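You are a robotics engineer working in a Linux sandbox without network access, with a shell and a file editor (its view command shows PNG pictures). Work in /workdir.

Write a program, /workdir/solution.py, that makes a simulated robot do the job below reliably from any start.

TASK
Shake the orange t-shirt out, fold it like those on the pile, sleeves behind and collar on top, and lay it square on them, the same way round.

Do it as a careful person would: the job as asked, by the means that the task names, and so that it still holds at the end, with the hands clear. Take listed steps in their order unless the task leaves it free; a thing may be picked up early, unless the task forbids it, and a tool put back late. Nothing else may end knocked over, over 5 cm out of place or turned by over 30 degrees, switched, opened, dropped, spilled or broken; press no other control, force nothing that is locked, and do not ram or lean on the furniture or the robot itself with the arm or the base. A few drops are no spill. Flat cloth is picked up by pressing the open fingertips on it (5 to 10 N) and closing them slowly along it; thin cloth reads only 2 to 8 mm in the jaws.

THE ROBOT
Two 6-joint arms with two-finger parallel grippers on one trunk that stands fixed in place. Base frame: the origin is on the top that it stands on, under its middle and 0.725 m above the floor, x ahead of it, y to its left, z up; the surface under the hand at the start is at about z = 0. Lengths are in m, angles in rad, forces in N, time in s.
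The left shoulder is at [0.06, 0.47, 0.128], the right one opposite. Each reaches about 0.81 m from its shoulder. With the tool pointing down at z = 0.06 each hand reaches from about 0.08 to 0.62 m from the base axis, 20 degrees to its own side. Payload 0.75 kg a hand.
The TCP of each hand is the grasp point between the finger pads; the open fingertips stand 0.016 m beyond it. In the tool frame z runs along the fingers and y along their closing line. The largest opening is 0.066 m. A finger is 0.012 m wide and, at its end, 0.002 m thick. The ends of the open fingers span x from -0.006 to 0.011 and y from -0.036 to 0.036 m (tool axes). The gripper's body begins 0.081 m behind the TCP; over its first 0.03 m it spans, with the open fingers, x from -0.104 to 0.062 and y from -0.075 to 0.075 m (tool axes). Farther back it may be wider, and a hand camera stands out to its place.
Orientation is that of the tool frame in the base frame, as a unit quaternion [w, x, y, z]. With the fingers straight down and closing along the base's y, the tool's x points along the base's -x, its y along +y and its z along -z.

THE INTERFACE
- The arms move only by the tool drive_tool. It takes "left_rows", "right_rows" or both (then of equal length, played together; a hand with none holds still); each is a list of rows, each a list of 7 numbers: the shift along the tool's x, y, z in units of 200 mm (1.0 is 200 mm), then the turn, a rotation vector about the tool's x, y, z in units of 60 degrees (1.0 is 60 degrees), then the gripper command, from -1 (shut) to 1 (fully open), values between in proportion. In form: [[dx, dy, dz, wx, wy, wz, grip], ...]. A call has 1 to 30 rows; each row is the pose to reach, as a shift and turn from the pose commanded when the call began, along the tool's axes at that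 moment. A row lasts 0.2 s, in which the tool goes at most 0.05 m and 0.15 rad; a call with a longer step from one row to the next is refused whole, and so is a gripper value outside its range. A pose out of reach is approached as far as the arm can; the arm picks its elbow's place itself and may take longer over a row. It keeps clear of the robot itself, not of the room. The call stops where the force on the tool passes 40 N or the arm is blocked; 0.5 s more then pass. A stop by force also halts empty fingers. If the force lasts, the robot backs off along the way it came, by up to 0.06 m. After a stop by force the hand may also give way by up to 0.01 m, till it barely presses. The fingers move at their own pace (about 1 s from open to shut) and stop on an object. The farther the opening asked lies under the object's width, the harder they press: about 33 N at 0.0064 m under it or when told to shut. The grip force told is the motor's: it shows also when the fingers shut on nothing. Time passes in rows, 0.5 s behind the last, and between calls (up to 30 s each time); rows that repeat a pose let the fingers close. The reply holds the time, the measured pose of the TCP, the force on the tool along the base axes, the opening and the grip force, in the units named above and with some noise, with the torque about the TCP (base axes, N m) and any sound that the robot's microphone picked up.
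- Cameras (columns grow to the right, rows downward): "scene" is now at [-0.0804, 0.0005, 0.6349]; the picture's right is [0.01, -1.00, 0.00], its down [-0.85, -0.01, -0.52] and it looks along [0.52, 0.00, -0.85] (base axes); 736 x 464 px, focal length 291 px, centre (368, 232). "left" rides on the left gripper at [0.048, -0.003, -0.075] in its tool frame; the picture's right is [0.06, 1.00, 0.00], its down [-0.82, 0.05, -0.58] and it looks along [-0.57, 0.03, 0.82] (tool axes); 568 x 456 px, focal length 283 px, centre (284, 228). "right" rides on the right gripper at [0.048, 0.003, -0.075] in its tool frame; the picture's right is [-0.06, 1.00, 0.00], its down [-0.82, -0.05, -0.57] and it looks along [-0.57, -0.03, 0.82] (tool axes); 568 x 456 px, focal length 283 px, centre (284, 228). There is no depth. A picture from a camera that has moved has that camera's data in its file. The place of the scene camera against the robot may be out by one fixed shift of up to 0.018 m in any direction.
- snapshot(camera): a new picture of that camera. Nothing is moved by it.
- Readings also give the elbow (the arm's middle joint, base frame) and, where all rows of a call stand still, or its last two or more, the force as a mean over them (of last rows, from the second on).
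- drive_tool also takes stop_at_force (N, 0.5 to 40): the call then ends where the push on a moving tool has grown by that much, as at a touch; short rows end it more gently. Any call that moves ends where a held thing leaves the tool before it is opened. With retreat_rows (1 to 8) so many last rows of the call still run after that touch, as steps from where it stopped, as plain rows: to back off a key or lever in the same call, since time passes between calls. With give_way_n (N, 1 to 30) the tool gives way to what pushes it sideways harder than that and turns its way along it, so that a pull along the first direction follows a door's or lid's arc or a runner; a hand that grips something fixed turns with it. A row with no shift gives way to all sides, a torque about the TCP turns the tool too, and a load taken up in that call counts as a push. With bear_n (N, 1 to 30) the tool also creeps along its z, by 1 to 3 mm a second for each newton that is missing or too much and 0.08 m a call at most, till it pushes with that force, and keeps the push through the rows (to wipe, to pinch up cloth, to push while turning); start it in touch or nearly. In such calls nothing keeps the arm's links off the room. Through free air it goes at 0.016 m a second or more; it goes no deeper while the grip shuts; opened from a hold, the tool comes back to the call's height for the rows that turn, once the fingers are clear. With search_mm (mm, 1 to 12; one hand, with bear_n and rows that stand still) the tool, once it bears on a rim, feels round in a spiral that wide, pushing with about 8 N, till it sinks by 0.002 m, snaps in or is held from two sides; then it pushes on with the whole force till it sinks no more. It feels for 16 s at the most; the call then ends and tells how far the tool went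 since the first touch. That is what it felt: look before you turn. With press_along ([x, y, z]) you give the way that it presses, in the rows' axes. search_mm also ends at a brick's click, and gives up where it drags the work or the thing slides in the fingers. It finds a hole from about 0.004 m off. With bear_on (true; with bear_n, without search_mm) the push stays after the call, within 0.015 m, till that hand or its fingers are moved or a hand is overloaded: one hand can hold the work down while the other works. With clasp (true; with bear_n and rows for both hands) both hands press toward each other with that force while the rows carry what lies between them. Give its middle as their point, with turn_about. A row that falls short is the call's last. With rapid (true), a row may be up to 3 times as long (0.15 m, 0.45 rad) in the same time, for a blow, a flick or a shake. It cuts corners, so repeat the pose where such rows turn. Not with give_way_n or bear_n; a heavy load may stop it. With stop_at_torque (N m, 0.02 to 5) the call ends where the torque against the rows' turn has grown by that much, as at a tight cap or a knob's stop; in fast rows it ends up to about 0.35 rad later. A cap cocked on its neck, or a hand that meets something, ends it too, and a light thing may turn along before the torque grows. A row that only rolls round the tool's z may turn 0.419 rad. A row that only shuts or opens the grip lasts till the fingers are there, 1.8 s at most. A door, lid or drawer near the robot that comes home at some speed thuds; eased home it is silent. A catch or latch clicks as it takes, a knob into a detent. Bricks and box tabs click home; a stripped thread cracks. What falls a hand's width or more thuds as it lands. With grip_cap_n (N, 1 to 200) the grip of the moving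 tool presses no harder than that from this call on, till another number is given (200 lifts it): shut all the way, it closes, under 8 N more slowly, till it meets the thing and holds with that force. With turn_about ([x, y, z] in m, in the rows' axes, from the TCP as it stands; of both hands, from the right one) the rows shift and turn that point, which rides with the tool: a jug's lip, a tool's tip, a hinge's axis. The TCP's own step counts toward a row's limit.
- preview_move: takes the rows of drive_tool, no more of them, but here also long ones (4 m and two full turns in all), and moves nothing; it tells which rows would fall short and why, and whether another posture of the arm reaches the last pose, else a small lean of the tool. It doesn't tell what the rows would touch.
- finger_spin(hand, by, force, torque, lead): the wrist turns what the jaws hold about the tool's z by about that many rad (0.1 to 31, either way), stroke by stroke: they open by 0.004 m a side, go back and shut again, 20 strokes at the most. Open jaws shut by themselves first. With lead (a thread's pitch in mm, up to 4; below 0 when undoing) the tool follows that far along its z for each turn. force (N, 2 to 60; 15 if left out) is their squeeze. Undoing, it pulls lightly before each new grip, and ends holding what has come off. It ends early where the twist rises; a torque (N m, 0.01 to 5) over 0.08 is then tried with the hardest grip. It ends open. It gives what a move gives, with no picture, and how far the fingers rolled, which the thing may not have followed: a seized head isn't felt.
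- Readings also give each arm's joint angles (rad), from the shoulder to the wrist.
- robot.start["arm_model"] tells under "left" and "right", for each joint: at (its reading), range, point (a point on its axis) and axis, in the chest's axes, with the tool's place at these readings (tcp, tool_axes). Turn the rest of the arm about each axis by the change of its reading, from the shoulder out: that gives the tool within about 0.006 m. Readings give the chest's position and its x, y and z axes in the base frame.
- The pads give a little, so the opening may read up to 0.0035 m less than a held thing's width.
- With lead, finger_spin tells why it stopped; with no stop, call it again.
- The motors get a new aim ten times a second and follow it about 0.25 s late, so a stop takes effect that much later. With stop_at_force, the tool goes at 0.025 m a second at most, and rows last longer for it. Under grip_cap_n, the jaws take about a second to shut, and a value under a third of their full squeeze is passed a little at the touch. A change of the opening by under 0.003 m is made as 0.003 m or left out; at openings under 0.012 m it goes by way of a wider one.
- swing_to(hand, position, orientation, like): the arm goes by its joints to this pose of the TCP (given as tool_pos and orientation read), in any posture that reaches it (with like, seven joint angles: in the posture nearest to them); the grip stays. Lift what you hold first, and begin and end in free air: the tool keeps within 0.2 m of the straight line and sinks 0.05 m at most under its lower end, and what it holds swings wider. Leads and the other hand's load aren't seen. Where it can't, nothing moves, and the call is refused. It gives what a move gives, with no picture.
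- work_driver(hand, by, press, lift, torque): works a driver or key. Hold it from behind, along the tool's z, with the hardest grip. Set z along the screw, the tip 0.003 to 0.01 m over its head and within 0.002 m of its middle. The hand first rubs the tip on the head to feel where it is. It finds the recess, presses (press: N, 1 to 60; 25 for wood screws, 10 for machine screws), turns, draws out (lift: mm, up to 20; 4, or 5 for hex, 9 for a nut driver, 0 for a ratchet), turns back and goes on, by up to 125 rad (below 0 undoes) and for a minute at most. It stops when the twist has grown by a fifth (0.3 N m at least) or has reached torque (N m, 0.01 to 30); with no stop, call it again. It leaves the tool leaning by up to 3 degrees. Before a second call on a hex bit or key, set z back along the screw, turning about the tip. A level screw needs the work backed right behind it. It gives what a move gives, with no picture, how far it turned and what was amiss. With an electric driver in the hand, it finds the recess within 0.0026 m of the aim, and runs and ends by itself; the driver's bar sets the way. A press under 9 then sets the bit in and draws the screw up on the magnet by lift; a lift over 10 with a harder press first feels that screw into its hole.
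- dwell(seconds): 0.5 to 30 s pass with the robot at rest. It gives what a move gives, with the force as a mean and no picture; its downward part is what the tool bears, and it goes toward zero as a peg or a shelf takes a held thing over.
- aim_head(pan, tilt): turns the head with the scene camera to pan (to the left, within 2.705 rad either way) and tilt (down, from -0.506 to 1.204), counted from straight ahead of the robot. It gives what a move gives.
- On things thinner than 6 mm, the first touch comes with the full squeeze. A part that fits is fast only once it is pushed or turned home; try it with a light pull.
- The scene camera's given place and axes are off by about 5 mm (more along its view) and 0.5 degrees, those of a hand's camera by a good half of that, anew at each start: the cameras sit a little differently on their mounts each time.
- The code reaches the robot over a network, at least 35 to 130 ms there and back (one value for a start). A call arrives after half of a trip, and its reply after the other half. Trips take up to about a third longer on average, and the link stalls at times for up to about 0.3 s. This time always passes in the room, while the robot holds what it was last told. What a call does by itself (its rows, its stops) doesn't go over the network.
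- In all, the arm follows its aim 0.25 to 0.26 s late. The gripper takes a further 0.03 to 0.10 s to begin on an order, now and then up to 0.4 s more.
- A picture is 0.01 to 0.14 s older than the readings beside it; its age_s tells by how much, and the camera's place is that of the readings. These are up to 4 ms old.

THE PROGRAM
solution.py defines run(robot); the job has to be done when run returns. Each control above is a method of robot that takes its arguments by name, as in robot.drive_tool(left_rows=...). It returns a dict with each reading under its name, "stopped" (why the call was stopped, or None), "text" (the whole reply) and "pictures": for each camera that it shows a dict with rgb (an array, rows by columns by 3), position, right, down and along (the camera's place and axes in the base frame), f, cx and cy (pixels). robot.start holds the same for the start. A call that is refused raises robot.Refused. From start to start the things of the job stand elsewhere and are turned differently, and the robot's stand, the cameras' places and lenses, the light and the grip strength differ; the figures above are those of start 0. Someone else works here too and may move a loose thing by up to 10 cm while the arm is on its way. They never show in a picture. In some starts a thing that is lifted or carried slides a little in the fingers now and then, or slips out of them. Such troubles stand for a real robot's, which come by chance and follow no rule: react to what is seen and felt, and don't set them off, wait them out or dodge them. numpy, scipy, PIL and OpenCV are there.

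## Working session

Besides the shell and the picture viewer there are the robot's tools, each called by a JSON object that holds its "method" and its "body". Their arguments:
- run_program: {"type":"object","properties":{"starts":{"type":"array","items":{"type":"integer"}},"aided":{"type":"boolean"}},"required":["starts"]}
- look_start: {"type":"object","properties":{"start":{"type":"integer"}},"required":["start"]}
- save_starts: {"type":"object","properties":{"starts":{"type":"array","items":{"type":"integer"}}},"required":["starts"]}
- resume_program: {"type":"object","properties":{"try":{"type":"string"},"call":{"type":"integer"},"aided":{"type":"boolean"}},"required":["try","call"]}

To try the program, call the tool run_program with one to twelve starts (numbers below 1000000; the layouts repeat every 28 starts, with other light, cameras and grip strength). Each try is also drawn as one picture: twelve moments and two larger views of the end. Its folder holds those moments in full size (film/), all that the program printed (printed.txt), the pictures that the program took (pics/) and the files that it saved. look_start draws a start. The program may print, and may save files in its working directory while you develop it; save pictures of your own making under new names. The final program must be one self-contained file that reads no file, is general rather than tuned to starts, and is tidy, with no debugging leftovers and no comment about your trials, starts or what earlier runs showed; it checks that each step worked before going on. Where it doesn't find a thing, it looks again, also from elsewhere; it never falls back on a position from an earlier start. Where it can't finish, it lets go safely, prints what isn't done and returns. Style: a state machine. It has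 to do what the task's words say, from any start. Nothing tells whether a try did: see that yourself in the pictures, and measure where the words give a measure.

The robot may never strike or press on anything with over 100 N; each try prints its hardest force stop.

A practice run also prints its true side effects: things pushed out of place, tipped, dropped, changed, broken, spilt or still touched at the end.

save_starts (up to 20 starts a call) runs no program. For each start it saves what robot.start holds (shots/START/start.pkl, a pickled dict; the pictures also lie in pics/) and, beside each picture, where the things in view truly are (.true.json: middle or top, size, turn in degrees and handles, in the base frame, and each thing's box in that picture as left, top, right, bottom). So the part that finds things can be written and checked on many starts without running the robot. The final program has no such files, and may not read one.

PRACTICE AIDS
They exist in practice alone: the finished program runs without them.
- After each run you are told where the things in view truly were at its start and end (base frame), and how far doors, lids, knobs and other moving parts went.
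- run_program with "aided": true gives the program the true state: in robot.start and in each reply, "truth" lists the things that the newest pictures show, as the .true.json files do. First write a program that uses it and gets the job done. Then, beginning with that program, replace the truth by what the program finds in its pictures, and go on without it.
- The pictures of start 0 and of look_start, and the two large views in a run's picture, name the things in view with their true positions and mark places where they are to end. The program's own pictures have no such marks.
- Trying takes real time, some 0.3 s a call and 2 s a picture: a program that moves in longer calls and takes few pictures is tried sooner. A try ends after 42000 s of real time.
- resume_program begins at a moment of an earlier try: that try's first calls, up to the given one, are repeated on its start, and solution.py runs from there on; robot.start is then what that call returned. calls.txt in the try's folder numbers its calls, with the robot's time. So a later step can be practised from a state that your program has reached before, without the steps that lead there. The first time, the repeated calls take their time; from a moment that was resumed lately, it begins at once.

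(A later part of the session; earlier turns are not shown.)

View /workdir/dev/o1.png

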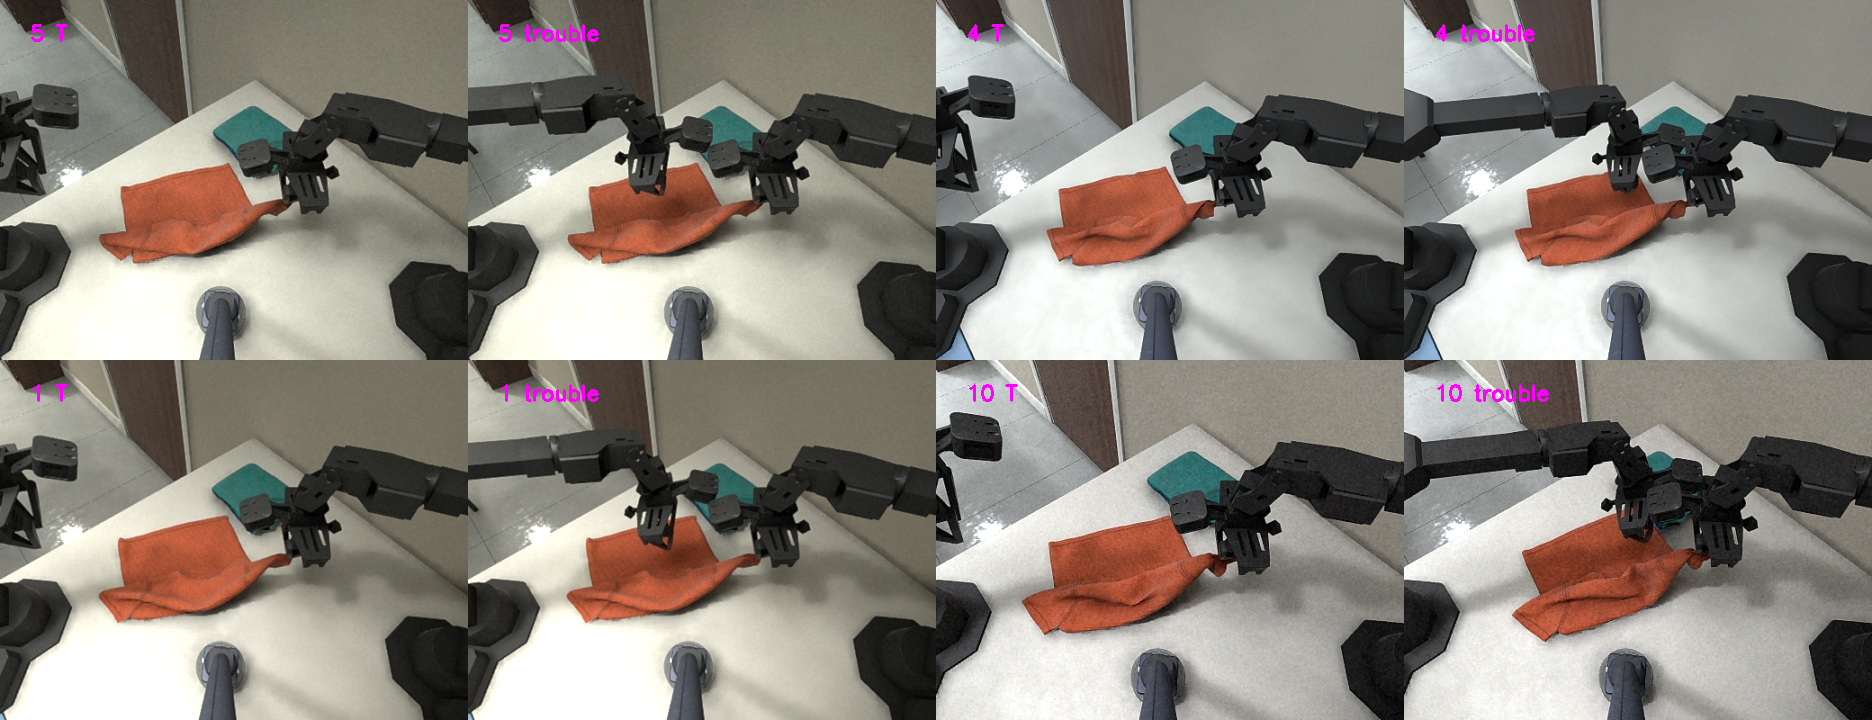

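```bash
cd /workdir/dev; ls; wc -l lib.py see.py fitting.py harness.py ids.py e7.py e6.py; cat lib.py
```

```text
base0.py
dry.py
e1.py
e2.py
e3.py
e4.py
e5.py
e6.py
e7.py
fake.py
fitting.py
harness.py
ids.py
kin.py
lib.py
mont.py
o.png
o1.png
o2.png
see.py
sh.py
sheet.py
sheet0.png
sheet1.png
t1.py
t2.py
t3.py
t4.py
t5.py
t6.py
t7.py
t8.py
util.py
  249 lib.py
   72 see.py
   66 fitting.py
   27 harness.py
    4 ids.py
  141 e7.py
  168 e6.py
  727 total
import math
from collections import namedtuple

import cv2
import numpy as np
from scipy.ndimage import map_coordinates
from scipy.optimize import least_squares
from scipy.spatial.transform import Rotation

HANDS = ('left', 'right')
OTHER = {'left': 'right', 'right': 'left'}
SIDE = {'left': 1.0, 'right': -1.0}
SHOULDER = {'left': np.array([0.06, 0.47, 0.128]), 'right': np.array([0.06, -0.47, 0.128])}
WRIST_TO_TCP = 0.2
WRIST_REACH = 0.58
TIP = 0.016
FULL_OPENING = 0.066
DOWN = Rotation.from_matrix(np.diag([-1.0, 1.0, -1.0]))
UP = np.array([0.0, 0.0, 1.0])


class Trouble(Exception):
    """A step did not work; the state machine lets go and looks again."""


def unit(v):
    return np.asarray(v, float) / max(np.linalg.norm(v), 1e-9)


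def direction(angle):
    return np.array([math.cos(angle), math.sin(angle)])


def bearing(v):
    return math.atan2(v[1], v[0])


def wrap(angle, period=2 * math.pi):
    return (angle + period / 2) % period - period / 2


def at(xy, z):
    return np.array([xy[0], xy[1], z], float)


# ---------------------------------------------------------------- arms

class Pose(namedtuple('Pose', 'p heading lean')):
    """TCP place, heading of the hand (across its closing line) and lean of the fingers."""

    def rotation(self):
        return (Rotation.from_rotvec([self.lean[1], -self.lean[0], 0.0])
                * Rotation.from_euler('z', self.heading) * DOWN)

    def wrist(self):
        return self.p - WRIST_TO_TCP * self.rotation().apply(UP)

    def moved(self, shift):
        return Pose(self.p + shift, self.heading, self.lean)

    def blend(self, other, t):
        return Pose(*(a + t * (b - a) for a, b in zip(self, other)))

    @staticmethod
    def of(p, rotation, near):
        z = rotation.apply(UP)
        lean = unit(z[:2]) * math.acos(np.clip(-z[2], -1, 1))
        twist = Rotation.from_rotvec([lean[1], -lean[0], 0.0]).inv() * rotation * DOWN.inv()
        return Pose(np.array(p, float), near + wrap(twist.as_rotvec()[2] - near), lean)


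def outward(hand, p):
    return bearing(np.asarray(p)[:2] - SHOULDER[hand][:2])


def nearest_heading(hand, p, line):
    """The heading along a line that asks the least turn of the wrist."""
    return outward(hand, p) + wrap(line - outward(hand, p), math.pi)


def pose_for(hand, p, heading=None, level=False, least=0.0, lean=(0.0, 0.0)):
    """The most upright pose that reaches p; with level, both fingertips are equally high."""
    p = np.asarray(p, float)
    radial = outward(hand, p)
    heading = radial if heading is None else heading
    way = direction(nearest_heading(hand, p, heading) if level else radial)
    leans = lean + np.arange(least, 1.6, 0.02)[:, None] * way
    angles = np.linalg.norm(leans, axis=1, keepdims=True)
    wrists = p - WRIST_TO_TCP * np.hstack([leans * np.sinc(angles / math.pi), -np.cos(angles)])
    spans = np.linalg.norm(wrists - SHOULDER[hand], axis=1)
    return Pose(p, heading, leans[np.argmax(spans <= max(WRIST_REACH, spans.min()))])


def grip_value(opening):
    return float(np.clip(2 * opening / FULL_OPENING - 1, -1, 1))


class Arms:
    """Moves the hands through absolute poses by keeping track of the commanded ones."""

    def __init__(self, robot):
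        self.robot = robot
        self.reading = dict(robot.start)
        self.pose = {h: self.measured(h) for h in HANDS}
        self.opening = {h: FULL_OPENING if self.width(h) > 0.03 else 0.0 for h in HANDS}

    def measured(self, hand):
        w, x, y, z = self.reading[hand + '_orientation']
        p = self.reading[hand + '_tool_pos']
        return Pose.of(p, Rotation.from_quat([x, y, z, w]), outward(hand, p))

    def width(self, hand):
        return self.reading[hand + '_width']

    def call(self, rows, **options):
        """One drive_tool call; rows maps a hand to its (pose, opening) list."""
        arguments = {}
        for hand, path in rows.items():
            origin, back = self.pose[hand].p, self.pose[hand].rotation().inv()
            arguments[hand + '_rows'] = [
                [*map(float, back.apply(q.p - origin) / 0.2),
                 *map(float, (back * q.rotation()).as_rotvec() / (math.pi / 3)), grip_value(opening)]
                for q, opening in path]
        reply = self.robot.drive_tool(**arguments, **options)
        self.reading.update(reply)
        for hand, path in rows.items():
            self.pose[hand], self.opening[hand] = path[-1]
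            now = self.measured(hand)
            if reply['stopped']:
                self.pose[hand] = now
            elif 'bear_n' in options:
                self.pose[hand] = Pose(now.p - 0.004 * UP, *self.pose[hand][1:])
            elif np.linalg.norm(now.p - self.pose[hand].p) > 0.025:
                self.pose[hand] = now
        return reply['stopped']

    def move(self, speed=0.24, opening=None, jaws_first=False, **routes):
        """Takes each named hand through its poses; both pass their n-th pose together."""
        routes = {h: list(r) if isinstance(r, list) else [r] for h, r in routes.items()}
        count = max(map(len, routes.values()))
        routes = {h: r + r[-1:] * (count - len(r)) for h, r in routes.items()}
        opening = {h: (opening or {}).get(h, self.opening[h]) for h in routes}
        step = 0.2 * speed
        turn = min(0.42, max(0.14, 3.3 * step))
        rapid = step > 0.049
        if not rapid:
            turn = 0.14
        rows, last = {h: [(self.pose[h], opening[h])] * jaws_first for h in routes}, dict(self.pose)
        for k in range(count):
            n = max(max(np.linalg.norm(r[k].p - last[h].p) / step,
                        (abs(r[k].heading - last[h].heading) + np.linalg.norm(r[k].lean - last[h].lean)) / turn)
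                    for h, r in routes.items())
            n = max(1, math.ceil(n))
            for h, r in routes.items():
                rows[h] += [(last[h].blend(r[k], (i + 1) / n), opening[h]) for i in range(n)]
                last[h] = r[k]
        total = len(next(iter(rows.values())))
        for i in range(0, total, 30):
            stop = self.call({h: r[i:i + 30] for h, r in rows.items()}, **({'rapid': True} if rapid else {}))
            if stop:
                raise Trouble(stop)

    def set_jaws(self, opening, *hands):
        for _ in range(3):
            if not self.call({h: [(self.pose[h], opening)] for h in hands}):
                break

    def shake(self, hands, stroke, times):
        rows = {}
        for h in hands:
            rest = self.pose[h]
            rows[h] = [(q, 0.0) for q in [rest.moved(stroke), rest] * times + [rest]]
        stop = self.call(rows, rapid=True)
        if stop:
            raise Trouble(stop)

    def pinch(self, hands, force=6.0):
        """Presses the open fingertips on the cloth under them and closes them slowly."""
        opening = self.opening[hands[0]]
        down = unit(sum(self.pose[h].rotation().inv().apply(-UP) for h in hands)).tolist()
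        steps = [opening] * 5 + list(np.linspace(opening, 0, 5)[1:])
        aims = {h: self.pose[h].moved(at(self.pose[h].p - self.measured(h).p, 0.0)) for h in hands}
        if self.call({h: [(aims[h], o) for o in steps] for h in hands}, bear_n=force, press_along=down):
            self.set_jaws(0.0, *hands)


# ---------------------------------------------------------------- pictures

MAP_STEP = 0.002
MAP_X = (-0.25, 0.8)
MAP_Y = (-0.6, 0.6)


def project(picture, points):
    d = np.asarray(points, float) - picture['position']
    depth = np.maximum(d @ picture['along'], 1e-6)
    return np.stack([picture['cx'] - 0.5 + picture['f'] * (d @ picture['right']) / depth,
                     picture['cy'] - 0.5 + picture['f'] * (d @ picture['down']) / depth], -1)


def sample(image, picture, points):
    uv = np.clip(project(picture, points), -1e4, 1e4).astype(np.float32)
    return cv2.remap(image, uv[..., 0], uv[..., 1], cv2.INTER_LINEAR)


def map_points(z):
    xs, ys = np.arange(*MAP_X, MAP_STEP), np.arange(*MAP_Y, MAP_STEP)
    return np.stack(np.broadcast_arrays(xs[:, None], ys[None, :], z), -1)


def cell_to_xy(rows, columns):
    return np.stack([MAP_X[0] + MAP_STEP * np.asarray(rows), MAP_Y[0] + MAP_STEP * np.asarray(columns)], -1)


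class View:
    """A picture with its colours balanced on the table top."""

    def __init__(self, picture):
        self.picture = picture
        rgb = picture['rgb'].astype(np.float32)
        near = sample(rgb, picture, map_points(0.0)[150:330:4, 170:430:4]).reshape(-1, 3)
        grey = near[(near.max(1) < 1.45 * near.min(1))]
        grey = grey[grey.sum(1) > np.median(grey.sum(1))] if len(grey) > 20 else np.full((1, 3), 140.0)
        self.rgb = rgb / np.median(grey, 0).astype(np.float32)
        r, g, b = cv2.split(cv2.GaussianBlur(self.rgb, (0, 0), 0.6))
        self.orange = (r - g) / (r + g + b + 0.12)
        self.teal = (g - r) / (r + g + b + 0.12)

    def cloth_mask(self, z=0.004):
        mask = (sample(self.orange, self.picture, map_points(z)) > 0.11).astype(np.uint8)
        mask = cv2.morphologyEx(mask, cv2.MORPH_OPEN, np.ones((2, 2), np.uint8))
        _, labels, stats, _ = cv2.connectedComponentsWithStats(mask)
        keep = stats[:, cv2.CC_STAT_AREA] > 120
        keep[0] = False
        return keep[labels].astype(np.uint8)

    def cloth_points(self, z=0.004):
        return cell_to_xy(*np.nonzero(self.cloth_mask(z)))

    def hanging_length(self, p):
        """How far the cloth hangs below the point p; 0 if nothing hangs there."""
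        zs = np.arange(min(p[2] - 0.06, 0.42), -0.02, -0.005)
        across = np.arange(-0.08, 0.08, 0.004)
        sheet = np.stack(np.broadcast_arrays(p[0], p[1] + across[None, :], zs[:, None]), -1)
        filled = (sample(self.orange, self.picture, sheet) > 0.11).any(1)
        if not filled[:8].any():
            return 0.0
        gaps = np.nonzero(~filled & (np.arange(len(zs)) > np.argmax(filled)))[0]
        return p[2] - (zs[gaps[0]] if len(gaps) else 0.0)
```

```bash
cd /workdir/dev; cat see.py fitting.py harness.py; head -c 600 ids.py; cat sh.py
```

```text
class Frame(namedtuple('Frame', 'origin yaw')):
    """Axes on the table: s runs along yaw, t to the right of it."""

    def axes(self):
        return np.array([direction(self.yaw - math.pi / 2), direction(self.yaw)])

    def xy(self, *ts):
        return self.origin + np.asarray(ts[0] if len(ts) == 1 else ts, float) @ self.axes()

    def local(self, xy):
        return (np.asarray(xy)[..., :2] - self.origin) @ self.axes().T


def along_line(corners, step):
    """Points and left-hand normals along a polygonal line."""
    points, normals = [], []
    for a, b in zip(np.asarray(corners, float), np.asarray(corners, float)[1:]):
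        n = max(1, round(np.linalg.norm(b - a) / step))
        points += [a + (b - a) * (i + 0.5) / n for i in range(n)]
        normals += [unit([a[1] - b[1], b[0] - a[0]])] * n
    return np.array(points), np.array(normals)


FOOT_EDGE = np.array([(0.168, 0.48), (0.168, 0.441), (0.103, 0.376), (0.016, 0.376), (-0.028, 0.422)])
POST_EDGE = [np.array([0.004, 0.0]) + 0.0545 * direction(a) for a in np.radians(np.arange(130, -131, -10))]


def camera_error(picture):
    """The shift of the scene camera that puts the robot's own feet and post where they belong."""
    lines = [along_line(line, 0.008) for line in (FOOT_EDGE, FOOT_EDGE[::-1] * [1, -1], POST_EDGE)]
    points, normals = (np.vstack(part) for part in zip(*lines))
    shade = np.log(cv2.GaussianBlur(picture['rgb'].astype(np.float32).mean(2), (0, 0), 0.6) + 10)
    best = np.zeros(3)
    for span, step in ((0.027, 0.003), (0.004, 0.001)):
        steps = np.arange(-span, span + 1e-6, step)
        shifts = best + np.stack(np.meshgrid(steps, steps, steps), -1).reshape(-1, 3)
        outer, inner = (sample(shade, picture, np.pad(points + k * normals, ((0, 0), (0, 1))) - shifts[:, None])
                        for k in (0.003, -0.003))
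        score = np.tanh((outer - inner) / 0.6).mean(1) - 40 * shifts[:, 2] ** 2
        best = shifts[np.argmax(score)]
    return best


PILE_HEIGHT = 0.042
Pile = namedtuple('Pile', 'frame width length')


def find_pile(view):
    """The top shirt of the pile, its frame pointing away from the collar; None if it is not seen whole."""
    mask = (sample(view.teal, view.picture, map_points(0.9 * PILE_HEIGHT)) > 0.09).astype(np.uint8)
    mask = cv2.morphologyEx(mask, cv2.MORPH_OPEN, np.ones((5, 5), np.uint8))
    for contour in cv2.findContours(mask, cv2.RETR_EXTERNAL, cv2.CHAIN_APPROX_NONE)[0]:
        if not 0.03 < cv2.contourArea(contour) * MAP_STEP ** 2 < 0.06:
            continue
        edge = cell_to_xy(contour[:, 0, 1], contour[:, 0, 0])

        def box(yaw):
            return np.percentile(Frame(np.zeros(2), yaw).local(edge), [5, 95], axis=0)

        yaw = min(np.radians(np.arange(0, 90, 0.5)), key=lambda a: np.prod(np.diff(box(a), axis=0)))
        if np.diff(np.diff(box(yaw), axis=0)[0]) < 0:
            yaw += math.pi / 2
        low, high = box(yaw)
        frame = Frame(Frame(np.zeros(2), yaw).xy((low + high) / 2), yaw)
        t, s = frame.local(edge).T
        middle = abs(t) < 0.02
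        if s[middle & (s > 0)].mean() < -s[middle & (s < 0)].mean():
            frame = Frame(frame.origin, wrap(yaw + math.pi))
        return Pile(frame, *(high - low))
    return None


# The shirt's outline lying flat, as (t, s): t across it, s toward the collar, which ends at s = 0.
NECK, COLLAR, SEAM = (0.0, -0.014), (0.056, 0.0), (0.147, -0.044)
CUFF, CUFF_END, ARMPIT, HEM = (0.258, -0.113), (0.202, -0.19), (0.158, -0.179), (0.153, -0.424)
NECK_LINE = [(-COLLAR[0], 0.0), (-0.035, -0.011), NECK, (0.035, -0.011), COLLAR]
SLEEVE_LINE = NECK_LINE + [SEAM, CUFF, (0.23, -0.152)]
SHOULDER_LINE = NECK_LINE + [SEAM, CUFF, CUFF_END, ARMPIT, (0.156, -0.24)]
CORNER_LINE = [(0.155, -0.31), HEM, (0.04, HEM[1])]

Match = namedtuple('Match', 'frame quality')


def mirrored(line):
    return [(-t, s) for t, s in line[::-1]]


class Silhouette:
    """The shirt's shape on the table, seen from above."""

    def __init__(self, view, z=0.004):
        self.mask = view.cloth_mask(z)
        inner, outer = (cv2.distanceTransform(m, cv2.DIST_L2, 5) for m in (self.mask, 1 - self.mask))
        self.field = cv2.GaussianBlur(np.where(self.mask, inner - 0.5, 0.5 - outer) * MAP_STEP, (0, 0), 0.8)
        self.points = cell_to_xy(*np.nonzero(self.mask))

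    def depth(self, xy):
        """How far inside the cloth these points lie; negative outside."""
        cells = (np.asarray(xy, float) - (MAP_X[0], MAP_Y[0])) / MAP_STEP
        return map_coordinates(self.field, cells.reshape(-1, 2).T, order=1, mode='nearest').reshape(cells.shape[:-1])

    def edge(self, start, way):
        """The last point of cloth on a ray."""
        ray = np.asarray(start) + np.arange(0, 0.5, 0.001)[:, None] * unit(way)
        inside = np.nonzero(self.depth(ray) > 0)[0]
        if not len(inside):
            raise Trouble('the cloth is not where its outline says')
        return ray[inside[-1]]

    def match(self, line, yaw, spread, near=None, within=0.06):
        """The best place for a clockwise stretch of outline whose middle lies near a point, if one is given."""
        points, normals = along_line(line, 0.006)
        middle = points.mean(0)
        coarse = cv2.GaussianBlur(self.mask.astype(np.float32), (0, 0), 1.5)[::2, ::2]
        cells = cell_to_xy(*(2 * np.indices(coarse.shape)))
        allowed = np.ones(coarse.shape) if near is None else np.linalg.norm(cells - near, axis=-1) < within
        size = int(np.linalg.norm(points - middle, axis=1).max() / (2 * MAP_STEP)) + 5
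        best = (-1.0, None, None)
        for angle in yaw + np.linspace(-spread, spread, 2 * int(spread / 0.06) + 1):
            kernel = np.zeros((2 * size + 1, 2 * size + 1), np.float32)
            for offset in (-0.009, -0.004, 0.004, 0.009):
                spots = Frame(np.zeros(2), angle).xy(points - middle + offset * normals) / (2 * MAP_STEP)
                np.add.at(kernel, tuple(np.round(spots).astype(int).T + size), -np.sign(offset))
            score = cv2.filter2D(coarse, -1, kernel, borderType=cv2.BORDER_CONSTANT) * allowed
            k = np.unravel_index(np.argmax(score), score.shape)
            if score[k] > best[0]:
                best = (score[k], cells[k], angle)

        def misfit(q):
            return self.depth(Frame(q[:2], q[2]).xy(points - middle))

        q = least_squares(misfit, [*best[1], best[2]], loss='cauchy', f_scale=0.003, x_scale=[1, 1, 8],
                          diff_step=None, max_nfev=25).x
        frame = Frame(Frame(q[:2], q[2]).xy(-middle), q[2])
        inner, outer = (self.depth(frame.xy(points + k * normals)) for k in (-0.006, 0.006))
        return Match(frame, float(np.mean((inner > 0) & (outer < 0))))

import pickle as _pk, time as _t
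_LOG=open('log.txt','w')
def log(*a):
    print(*[np.round(x,3) if isinstance(x,(np.ndarray,float,np.floating)) else x for x in a],file=_LOG); _LOG.flush()
class Spy:
    def __init__(s,robot):
        s.r=robot; s.start=robot.start; s.Refused=robot.Refused; s.n=0; s.rec=[]; s.truth=robot.start.get('truth'); s.arms=None; s.t0=_t.time(); s.k=0
    def shirt(s):
        T=[x for x in (s.truth or []) if 'orange' in x['name']]
        return T[0] if T else None
    def __getattr__(s,name):
        def f(**kw):
            cmd={h:(q.p.copy(),q.rotation().as_quat()) for h,q in s.arms.pose.items()} if s.arms else None
            rep=getattr(s.r,name)(**kw); s.n+=1
            if rep.get('truth'): s.truth=rep['truth']
            s.rec.append((name,kw,cmd,{k:v for k,v in rep.items() if k not in('pictures','text')}))
            if name=='snapshot': _pk.dump(s.rec,open('rec.pkl','wb'))
            if name=='snapshot':
                s.k+=1; T=s.shirt()
                log(f'  #{s.n} snap',kw['camera'],*([T['own_corners'],T['neck'],T['lies_open']] if T else []))
            elif name=='drive_tool':
                hs=[h for h in HANDS if h+'_rows' in kw]
                log(f'  #{s.n} t={rep["clock"]} ({_t.time()-s.t0:.0f}s) n={len(kw[hs[0]+"_rows"])}',*[k for k in kw if 'rows' not in k and k!='press_along'],*[f'| {h[0]} {np.round(rep[h+"_tool_pos"],3).tolist()} F{rep[h+"_force"]} w{rep[h+"_width"]}' for h in hs],rep['stopped'] or '')
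                if 'bear_n' not in kw and any(np.linalg.norm(cmd[h][0]+Rotation.from_quat(cmd[h][1]).apply(np.array(kw[h+'_rows'][-1][:3])*.2)-rep[h+'_tool_pos'])>.02 for h in hs): log('OFF',rep.get('text','')[:400].replace('\n',' '))
            return rep
        return f
IDS={0: [0.3348, 0.3858, 0.3, -0.4705], 1: [0.3162, 0.4204, 0.2932, -0.4114], 2: [0.2607, 0.3864, 0.3002, -0.4698], 3: [0.3218, 0.3705, 0.3004, -0.4696], 4: [0.3367, 0.4742, 0.3003, -0.4701], 5: [0.2766, 0.3146, 0.2932, -0.4118], 6: [0.3072, 0.3771, 0.2931, -0.4114], 7: [0.2504, 0.3364, 0.2932, -0.4116], 8: [0.2974, 0.3705, 0.3002, -0.4693], 9: [0.3227, 0.4957, 0.3003, -0.4697], 10: [0.3268, 0.4486, 0.293, -0.4118], 11: [0.3253, 0.4488, 0.2934, -0.4118], 12: [0.2862, 0.4403, 0.3003, -0.4695], 13: [0.3512, 0.4587, 0.2929, -0.4114], 14: [0.3593, 0.4638, 0.3006, -0.4699], 15: [0.3702, 0.428, 0.30"""sh.py run tag [starts] : top-down sheet of the snapshot after LOOK tag"""
from util import *
import glob,sys,re,os
def snaps(run,s):
    d=f'/workdir/runs/{run}_start{s}'; out=[]; tag=''; cam=np.zeros(3)
    fs=sorted(glob.glob(d+'/pics/*_scene.png')); rec=pickle.load(open(d+'/rec.pkl','rb'))
    T=[r[3].get('truth') for r in rec if r[0]=='snapshot' and r[1]['camera']=='scene']
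    fs=fs[len(fs)-len(T):]; k=0
    for l in open(d+'/log.txt'):
        if l.startswith('LOOK'): tag=l[5:].strip()
        if l.startswith('TROUBLE'): tag='trouble'
        if l.startswith('CAM'): cam=np.array(re.findall(r'-?\d+\.\d*(?:e-?\d+)?',l),float)
        if ' snap scene' in l: out.append([tag,fs[k],T[k]]); k+=1
    return out,cam
def load(f,cam):
    p=loadpic(f); p['position']=p['position']+cam; return p
if __name__=='__main__':
    run,tags=sys.argv[1:3]; S=[int(a) for a in sys.argv[3].split(',')] if len(sys.argv)>3 and sys.argv[3]!='all' else sorted(int(d.split('start')[1]) for d in glob.glob(f'/workdir/runs/{run}_start*'))
    raw=len(sys.argv)>4 and sys.argv[4]=='raw'; ims=[]; res=float(os.environ.get('RES',0.0015)); cols=int(os.environ.get('COLS',4))
    box=eval(os.environ.get('BOX','(-0.08,0.56),(-0.32,0.36)'))
    for s in S:
        L,cam=snaps(run,s)
        for tag in tags.split(','):
          for t,f,T in L:
            if t!=tag: continue
            p=load(f,cam)
            if raw: im=cv2.resize(cv2.cvtColor(p['rgb'],cv2.COLOR_RGB2BGR)[:400,130:650],None,fx=.9,fy=.9,interpolation=cv2.INTER_AREA)
            else: im=top(p,float(os.environ.get('Z',0.004)),*box,res)
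            im=np.clip(im*(215/np.percentile(im,85)),0,255).astype('u1')
            T=[x for x in (T or []) if 'orange' in x['name']]
            if T and not raw:
                for k,c in enumerate(T[0]['own_corners']+[T[0]['neck']]):
                    q=(int((box[1][1]-c[1])/res),int((box[0][1]-c[0])/res)); cv2.circle(im,q,2,(255,255,0),-1)
            cv2.putText(im,f'{s} {t}',(30,40),0,.7,(255,0,255),2); ims.append(im)
    while len(ims)%cols: ims.append(ims[0]*0)
    cv2.imwrite('/workdir/dev/o.png',np.vstack([np.hstack(ims[i:i+cols]) for i in range(0,len(ims),cols)]))
```

```bash
cd /workdir/dev; cat e7.py
```

```text
R=math.radians
G=0.093
def run(robot):
    sid=start_id(robot); robot=Spy(robot); A=Arms(robot); robot.arms=A
    try: body(robot,A,sid)
    except Trouble as e: log('TROUBLE',e); print('trouble',e); robot.snapshot(camera='scene')
def body(robot,A,sid):
    err=[]
    def view(p):
        if not err: err.append(camera_error(p)); log('CAM',err[0])
        return View(dict(p,position=p['position']+err[0]))
    def look(tag=''): log('LOOK',tag); return view(robot.snapshot(camera='scene')['pictures']['scene'])
    def park(h): return pose_for(h,[0.2,SIDE[h]*0.40,0.24])
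    def up(h,dz,shift=(0,0)): q=A.pose[h]; return pose_for(h,q.p+at(shift,dz),q.heading,lean=q.lean)
    def take(q,opening=0.04,together=True):
        A.move(speed=0.5,opening={h:opening for h in q},**{h:([A.pose[h].moved(0.07*UP)] if A.pose[h].p[2]<0.09 else [A.pose[h]])+[p.moved(0.06*UP)] for h,p in q.items()})
        A.move(speed=0.2,**q)
        A.pinch(list(q))
        for h in q:
            for k in range(3):
                log('PINCH',h,q[h].p,A.measured(h).p,A.width(h),'lean',np.linalg.norm(A.pose[h].lean))
                if A.width(h)>=0.001: break
                if k==2: raise Trouble('empty')
                A.move(speed=0.2,opening={h:opening+0.008},**{h:[q[h].moved(0.02*UP)]*5+[q[h]]}); A.pinch([h],8.0)
    def spot(h,xy,heading=None,least=0.0,z=0.0): return pose_for(h,at(xy,z+TIP+0.009),heading,level=True,least=least)
    def tip(P,way,r):
        t=P[np.argmax(P@way)]
        return P[np.linalg.norm(P-t,axis=1)<r].mean(0)
    def lay(h,H):
        s=SIDE[h]
        v=look(); L=v.hanging_length(A.measured(h).p); log('LENGTH',L)
        if L==0: raise Trouble('nothing hangs')
        A.move(speed=0.3,**{h:[pose_for(h,[0.22,-s*0.06,min(H,L+0.03)]),pose_for(h,[0.22,s*0.27,max(0.06,L-0.22)])]})
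        return tip(look().cloth_points(),np.array([0,-s]),0.03)
    def route(*poses): return {h:[q[h] for q in poses] for h in poses[0]}
    def pair(l,r,least=0.0,tilt=(0,0),turn=(0,0)):
        b=bearing(np.subtract(l,r))
        return dict(left=pose_for('left',l,b-math.pi+turn[0],lean=np.add(tilt,least*direction(b-math.pi))),right=pose_for('right',r,b+turn[1],lean=np.add(tilt,least*direction(b))))
    def line(c,b,span,z,least=0.0,tilt=(0,0),dz=0.0,turn=(0,0)):
        e=span/2*direction(b); return pair(at(c+e,z),at(c-e,z+dz),least,tilt,turn)
    def away(*hs,opening=0.03,shift=(0,0)):
        A.move(speed=0.4,opening={h:opening for h in hs},jaws_first=True,**{h:[up(h,0.012,shift),up(h,0.1,shift),park(h)] for h in hs})
    rep=robot.aim_head(pan=0.1,tilt=1.08); A.reading.update(rep)
    v=look('start'); P=v.cloth_points(0.04); c=P.mean(0)
    P0=find_pile(v).frame
    A.move(speed=0.55,opening={'left':0.042},left=pose_for('left',at(c,0.13)),right=pose_for('right',[0.24,-0.38,0.22]))
    A.move(left=pose_for('left',at(c,0.058))); A.set_jaws(0,'left'); log('HEAP',A.width('left'))
    A.move(speed=0.45,left=[pose_for('left',at(c,0.22)),pose_for('left',[0.22,-0.04,0.42])])
    A.shake(['left'],-0.12*UP,2)
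    take({'right':spot('right',lay('left',0.42))})
    A.move(speed=0.45,opening={'left':0.04},jaws_first=True,left=[A.pose['left'].moved(0.1*UP),park('left')],right=[up('right',0.1),pose_for('right',[0.22,0.04,0.58])])
    A.shake(['right'],-0.12*UP,2)
    take({'left':spot('left',lay('right',0.58))})
    A.move(speed=0.4,**pair([0.30,0.315,0.40],[0.30,-0.145,0.40],0.6))
    A.shake(HANDS,-0.12*UP,2)
    look('hang2')
    C=np.array(robot.shirt()['own_corners']); tl=int(np.argmin(np.linalg.norm(C-A.pose['left'].p,axis=1))); tr=int(np.argmin(np.linalg.norm(C-A.pose['right'].p,axis=1))); log('HELD',tl,tr)
    if tr!=3: raise Trouble('other hold')
    b=R(100); d=direction(R(10)); cT=np.array([0.41,0.17])
    if tl!=2:
        A.move(speed=0.3,**route(pair([0.40,0.35,0.34],[0.44,-0.1,0.34],0.6),pair([0.15,0.29,0.13],[0.16,-0.13,0.13],0.4),pair([0.15,0.3,0.04],[0.13,-0.13,0.04],0.3)))
        away('left',opening=0.035)
        P=look('H').cloth_points()
        take({'left':spot('left',tip(P,direction(R(28)),0.045),R(-75))})
        A.move(speed=0.4,**route({h:up(h,0.12) for h in HANDS},line(cT-0.05*d,b,0.46,0.42,0.6)))
        A.shake(HANDS,-0.08*UP,2)
        look('hangT')
    z0=[0.345,0.33][sid//2%2]
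    A.move(speed=0.3,**route(line(cT+0.02*d,b,0.46,z0,0.5),line(cT-0.09*d,b,0.46,z0-0.04,0.4),line(cT-0.26*d,b,0.46,0.18,0.1)))
    A.move(speed=0.45,opening={'left':0.04},jaws_first=True,left=pose_for('left',[0.14,0.30,0.28]))
    P=look('T').cloth_points()
    take({'left':spot('left',tip(P[P[:,0]>0.26],direction(R(-35)),0.045),R(-100))})
    # sleeve and hem corner: lay the other side out, front up
    span=[0.33,0.35][sid%2]; b=R(70); d=direction(R(-20)); e=direction(b); dz=[0.0,-0.04,0.04][sid//4]
    def side(q,z,least): return line(q*d+0.09*e,b,span,z-dz/2,least,dz=dz)
    A.move(speed=0.4,**route({h:up(h,0.12) for h in HANDS},side(0.24,0.53,0.6)))
    A.shake(HANDS,-0.10*UP,3)
    look('hangS')
    A.move(speed=0.3,**side(0.085,0.47,0.65))
    A.move(speed=0.26,**route(side(0.085,0.43,0.6),side(0.21,0.32,0.4),side(0.30,0.255,0.3),side(0.41,0.14,0.2)))
    away(*HANDS,opening=0.035)
    sg=1; yaw=R(250)
    for n in range(3):
        S=Silhouette(look('flat%d'%n)); flip=(lambda l:l) if sg>0 else mirrored
        m=S.match(flip(SHOULDER_LINE),yaw,R(45)); F=m.frame
        k=S.match(flip(CORNER_LINE),yaw,R(35),near=Frame(F.xy(sg*.158,-.179),yaw).xy(-sg*.03,-.2),within=0.1); K=k.frame
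        ps=S.edge(F.xy(sg*G,-0.12),direction(F.yaw))-0.026*direction(F.yaw)
        ph=S.edge(K.xy(sg*G,-0.33),-direction(K.yaw))+0.028*direction(K.yaw)
        length=np.linalg.norm(ps-ph); log('FLAT',m.quality,k.quality,math.degrees(F.yaw),math.degrees(K.yaw),F.local(K.xy(sg*HEM[0],HEM[1])),ps,ph,length)
        good=m.quality>0.75 and length>0.315
        b=bearing(ph-ps)
        take(dict(left=spot('left',ph,b-math.pi),right=spot('right',ps,b)))
        span=0.352 if length>0.325 else length+0.015
        again=n==0 and (sid%3==2 or not good)
        b=R(85) if again else R(62); e=direction(b); d=direction(b-math.pi/2)
        c=np.array([0.0,0.125]) if again else 0.10*e
        A.move(speed=0.4,**route({h:up(h,0.1) for h in HANDS},line(c+0.25*d,b,span,0.46,0.45)))
        A.shake(HANDS,-0.09*UP,3)
        look('hangG%d'%n)
        if not again: break
        def at_(q,z,least=0.3,tilt=0.0): return line(c+(0.09+q)*d,b,span,z,least,tilt*d)
        A.move(speed=0.3,**at_(0.36,0.39,0.4))
        A.move(speed=0.24,**route(at_(0.36,0.355,0.4),at_(0.30,0.31),at_(0.24,0.25),at_(0.17,0.20),at_(0.06,0.09,0.2),at_(0,0.036,0.2)))
        away(*HANDS)
        sg=-1; yaw=b+math.pi
    # S-lay
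    c=c+(0.213+0.01*(sid//2%2)*sg)*d; w=-sg*d
    def sl(q,zf,least=0.3,tilt=0.0):
        o=line(c+q*w,b,span,zf+0.018,least+0.2*tilt,-tilt*w)
        if sg>0 and tilt: o['left']=line(c+q*w,b,span,zf+0.018,0.1,-0.3*tilt*w)['left']
        return o
    drag=[0.0,0.02][sid//2%2]; turnz=[0.168,0.168,0.155][sid//4]; tilt=[0.6,0.3][sid%2]
    A.move(speed=0.3,**sl(0.115,0.36,0.4))
    A.move(speed=0.2,**route(sl(0.115,0.335,0.4),sl(0.06,0.30),sl(-0.028,0.228),sl(-0.115,turnz)))
    look('turn')
    A.move(speed=0.2,**route(sl(-0.06,0.13,0.3,0.3*tilt),sl(0.01,0.065,0.3,0.7*tilt),sl(0.07+drag,0.02,0.3,tilt)))
    look('S')
    away(*HANDS,opening=0.024,shift=0.018*w)
    v=look('strip'); S=Silhouette(v); L=Frame(c-0.22*e,b+math.pi)
    top=[(-0.085,-0.014)]+NECK_LINE+[(0.085,-0.014)]
    m=S.match(top,L.yaw,R(20),near=L.xy(0,-0.008),within=0.05)
    ss=np.array([-0.06,-0.14,-0.22,-0.30,-0.38]); T=np.array([[L.local(S.edge(L.xy(0,s),k*direction(L.yaw-math.pi/2)))[0] for k in (-1,1)] for s in ss])
    o=L.local(m.frame.origin); log('STRIP',m.quality,o,T.round(3).tolist(),L.local(S.edge(L.xy(0,-.3),e)))
    slope=np.polyfit(ss,T.mean(1),1)[0]; M=Frame(L.xy(T[2].mean(),o[1]-0.226),L.yaw-slope); half=min(0.075,np.diff(T[2])[0]/2-0.026)
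    pile=find_pile(v); P0=pile.frame if pile else P0; P=Frame(P0.xy(0,-0.003),P0.yaw+R(1)); log('PILE',P.origin,math.degrees(P.yaw),bool(pile))
    hd=M.yaw+math.pi/2-2*math.pi
    q=dict(left=Pose(at(M.xy(half,0),TIP+0.013),hd,0.7*direction(hd)),right=Pose(at(M.xy(-half,0),TIP+0.013),hd+math.pi,-0.32*direction(hd)))
    take(q,opening=[0.04,0.046][sid%2])
    def over(s,zf,tilt=0.0):
        hd=P.yaw-math.pi/2
        return dict(left=pose_for('left',at(P.xy(-half,s),zf+0.016),hd,lean=0.8*direction(hd)-0.4*tilt*direction(P.yaw)),right=pose_for('right',at(P.xy(half,s),zf+0.016),hd+math.pi,lean=-tilt*direction(P.yaw)-0.16*direction(hd)))
    A.move(speed=0.24,**{h:up(h,0.25) for h in HANDS})
    look('hangP')
    s0,z0=[(-0.145,0.225),(-0.12,0.25),(-0.17,0.225)][sid%3]
    A.move(speed=0.24,**route(over(s0+0.02,0.275),over(s0,z0)))
    look('ready')
    A.move(speed=0.18,**route(over(-0.02,0.155,0.2),over(0.05,0.10,0.4),over(0.098,0.066,0.5)))
    look('placed')
    away(*HANDS,opening=0.03,shift=0.025*direction(P.yaw))
    look('end')
```

```bash
cd /workdir/dev; COLS=5 RES=0.002 python3 sh.py 013 T,flat0,flat1,strip,end 0,2,3,8,9,11; for s in 0 2 3 8 9 11; do echo == $s; grep -E "FLAT|STRIP|PINCH|HELD|TROUBLE" ../runs/013_start$s/log.txt | cut -c1-170; done
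```

```text
== 0
PINCH right [0.171 0.12  0.025] [0.169 0.123 0.016] 0.004 lean 0.14
PINCH left [ 0.167 -0.062  0.025] [ 0.164 -0.064  0.021] 0.005 lean 0.0
HELD 1 3
PINCH left [0.285 0.283 0.025] [0.285 0.282 0.018] 0.003 lean 0.0
PINCH left [0.387 0.018 0.025] [0.386 0.016 0.019] 0.002 lean 0.0
FLAT 0.516 0.5 265.8 214.639 [ 0.021 -0.342] [ 0.252 -0.078] [0.361 0.149] 0.251
PINCH left [0.361 0.149 0.025] [0.366 0.149 0.021] 0.003 lean 0.0
PINCH right [ 0.252 -0.078  0.025] [ 0.253 -0.075  0.019] 0.004 lean 0.0
FLAT 0.602 0.763 227.414 235.471 [-0.133 -0.333] [ 0.131 -0.021] [0.292 0.177] 0.256
PINCH left [0.292 0.177 0.025] [0.292 0.175 0.019] 0.004 lean 0.0
PINCH right [ 0.131 -0.021  0.025] [ 0.131 -0.019  0.023] 0.004 lean 0.0
TROUBLE the cloth is not where its outline says
== 2
PINCH right [0.162 0.131 0.025] [0.158 0.132 0.022] 0.005 lean 0.2
PINCH left [ 0.226 -0.018  0.025] [ 0.222 -0.021  0.019] 0.003 lean 0.0
HELD 1 3
PINCH left [0.26  0.254 0.025] [0.259 0.252 0.018] 0.003 lean 0.0
PINCH left [0.392 0.016 0.025] [0.391 0.015 0.019] 0.002 lean 0.0
FLAT 0.495 0.737 259.501 246.6 [ 0.115 -0.342] [ 0.259 -0.104] [0.338 0.15 ] 0.267
PINCH left [0.338 0.15  0.025] [0.337 0.149 0.018] 0.003 lean 0.0
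PINCH right [ 0.259 -0.104  0.025] [ 0.258 -0.102  0.021] 0.007 lean 0.0
FLAT 0.505 0.947 219.425 252.316 [-0.018 -0.349] [ 0.133 -0.039] [0.256 0.204] 0.273
PINCH left [0.256 0.204 0.025] [0.258 0.202 0.018] 0.003 lean 0.0
PINCH right [ 0.133 -0.039  0.025] [ 0.132 -0.038  0.022] 0.008 lean 0.0
STRIP 0.8 [-0.016 -0.045] [[-0.1, 0.06], [-0.117, 0.084], [-0.074, 0.082], [-0.085, 0.076], [-0.093, 0.056]] [-0.    -0.376]
PINCH left [0.2   0.063 0.029] [0.201 0.059 0.018] 0.008 lean 0.7
PINCH right [0.293 0.016 0.029] [0.294 0.017 0.025] 0.004 lean 0.32
== 3
PINCH right [0.171 0.127 0.025] [0.166 0.131 0.016] 0.004 lean 0.18
PINCH left [ 0.173 -0.015  0.025] [ 0.172 -0.018  0.02 ] 0.004 lean 0.0
HELD 1 3
PINCH left [0.36  0.195 0.025] [0.36  0.19  0.019] 0.004 lean 0.0
PINCH left [0.398 0.006 0.025] [0.398 0.005 0.019] 0.002 lean 0.02
FLAT 0.484 1.0 256.086 227.935 [ 0.08  -0.363] [ 0.259 -0.084] [0.372 0.155] 0.264
PINCH left [0.372 0.155 0.025] [0.374 0.154 0.019] 0.003 lean 0.0
PINCH right [ 0.259 -0.084  0.025] [ 0.262 -0.084  0.018] 0.006 lean 0.0
FLAT 0.538 0.947 220.77 248.966 [-0.048 -0.353] [ 0.143 -0.053] [0.283 0.181] 0.272
PINCH left [0.283 0.181 0.025] [0.283 0.179 0.019] 0.009 lean 0.0
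PINCH right [ 0.143 -0.053  0.025] [ 0.146 -0.052  0.017] 0.004 lean 0.0
TROUBLE the cloth is not where its outline says
== 8
PINCH right [0.177 0.134 0.025] [0.172 0.139 0.013] 0.004 lean 0.22
PINCH left [ 0.279 -0.071  0.025] [ 0.275 -0.076  0.015] 0.003 lean 0.08
HELD 2 3
PINCH left [0.384 0.022 0.025] [0.383 0.02  0.016] 0.003 lean 0.0
FLAT 0.516 0.921 268.034 230.387 [ 0.056 -0.35 ] [ 0.25  -0.096] [0.325 0.147] 0.253
PINCH left [0.325 0.147 0.025] [0.327 0.145 0.018] 0.002 lean 0.0
PINCH right [ 0.25  -0.096  0.025] [ 0.252 -0.093  0.018] 0.004 lean 0.0
FLAT 0.559 0.842 220.046 241.39 [-0.082 -0.333] [ 0.132 -0.022] [0.278 0.175] 0.246
PINCH left [0.278 0.175 0.025] [0.28  0.173 0.018] 0.003 lean 0.0
PINCH right [ 0.132 -0.022  0.025] [ 0.133 -0.02   0.018] 0.003 lean 0.0
TROUBLE the cloth is not where its outline says
== 9
PINCH right [0.173 0.135 0.025] [0.169 0.14  0.019] 0.004 lean 0.22
PINCH left [ 0.187 -0.009  0.025] [ 0.189 -0.01   0.022] 0.004 lean 0.0
HELD 1 3
PINCH left [0.223 0.288 0.025] [0.222 0.286 0.02 ] 0.003 lean 0.0
PINCH left [0.405 0.023 0.025] [0.404 0.02  0.02 ] 0.003 lean 0.0
FLAT 0.516 1.0 267.677 238.603 [ 0.075 -0.358] [ 0.269 -0.09 ] [0.335 0.166] 0.265
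PINCH left [0.335 0.166 0.025] [0.335 0.165 0.02 ] 0.003 lean 0.0
PINCH right [ 0.269 -0.09   0.025] [ 0.282 -0.074  0.02 ] 0.003 lean 0.043
FLAT 0.559 0.947 224.423 253.166 [-0.056 -0.369] [ 0.143 -0.045] [0.283 0.199] 0.281
PINCH left [0.283 0.199 0.025] [0.281 0.196 0.02 ] 0.004 lean 0.0
PINCH right [ 0.143 -0.045  0.025] [ 0.143 -0.045  0.02 ] 0.006 lean 0.0
TROUBLE the cloth is not where its outline says
== 11
PINCH right [0.166 0.115 0.025] [0.163 0.118 0.022] 0.004 lean 0.12
PINCH left [ 0.183 -0.019  0.025] [ 0.18  -0.022  0.021] 0.002 lean 0.0
HELD 1 3
PINCH left [0.309 0.28  0.025] [0.308 0.278 0.018] 0.008 lean 0.0
PINCH left [0.402 0.034 0.025] [0.402 0.033 0.019] 0.004 lean 0.0
FLAT 0.581 1.0 272.57 239.625 [ 0.046 -0.388] [ 0.257 -0.108] [0.326 0.179] 0.296
PINCH left [0.326 0.179 0.025] [0.329 0.178 0.019] 0.003 lean 0.0
PINCH right [ 0.257 -0.108  0.025] [ 0.258 -0.107  0.021] 0.003 lean 0.0
FLAT 0.602 0.711 233.832 238.959 [-0.136 -0.357] [ 0.149 -0.051] [0.3   0.181] 0.277
PINCH left [0.3   0.181 0.025] [0.3   0.181 0.018] 0.003 lean 0.0
PINCH right [ 0.149 -0.051  0.025] [ 0.146 -0.048  0.022] 0.002 lean 0.0
TROUBLE the cloth is not where its outline says
```

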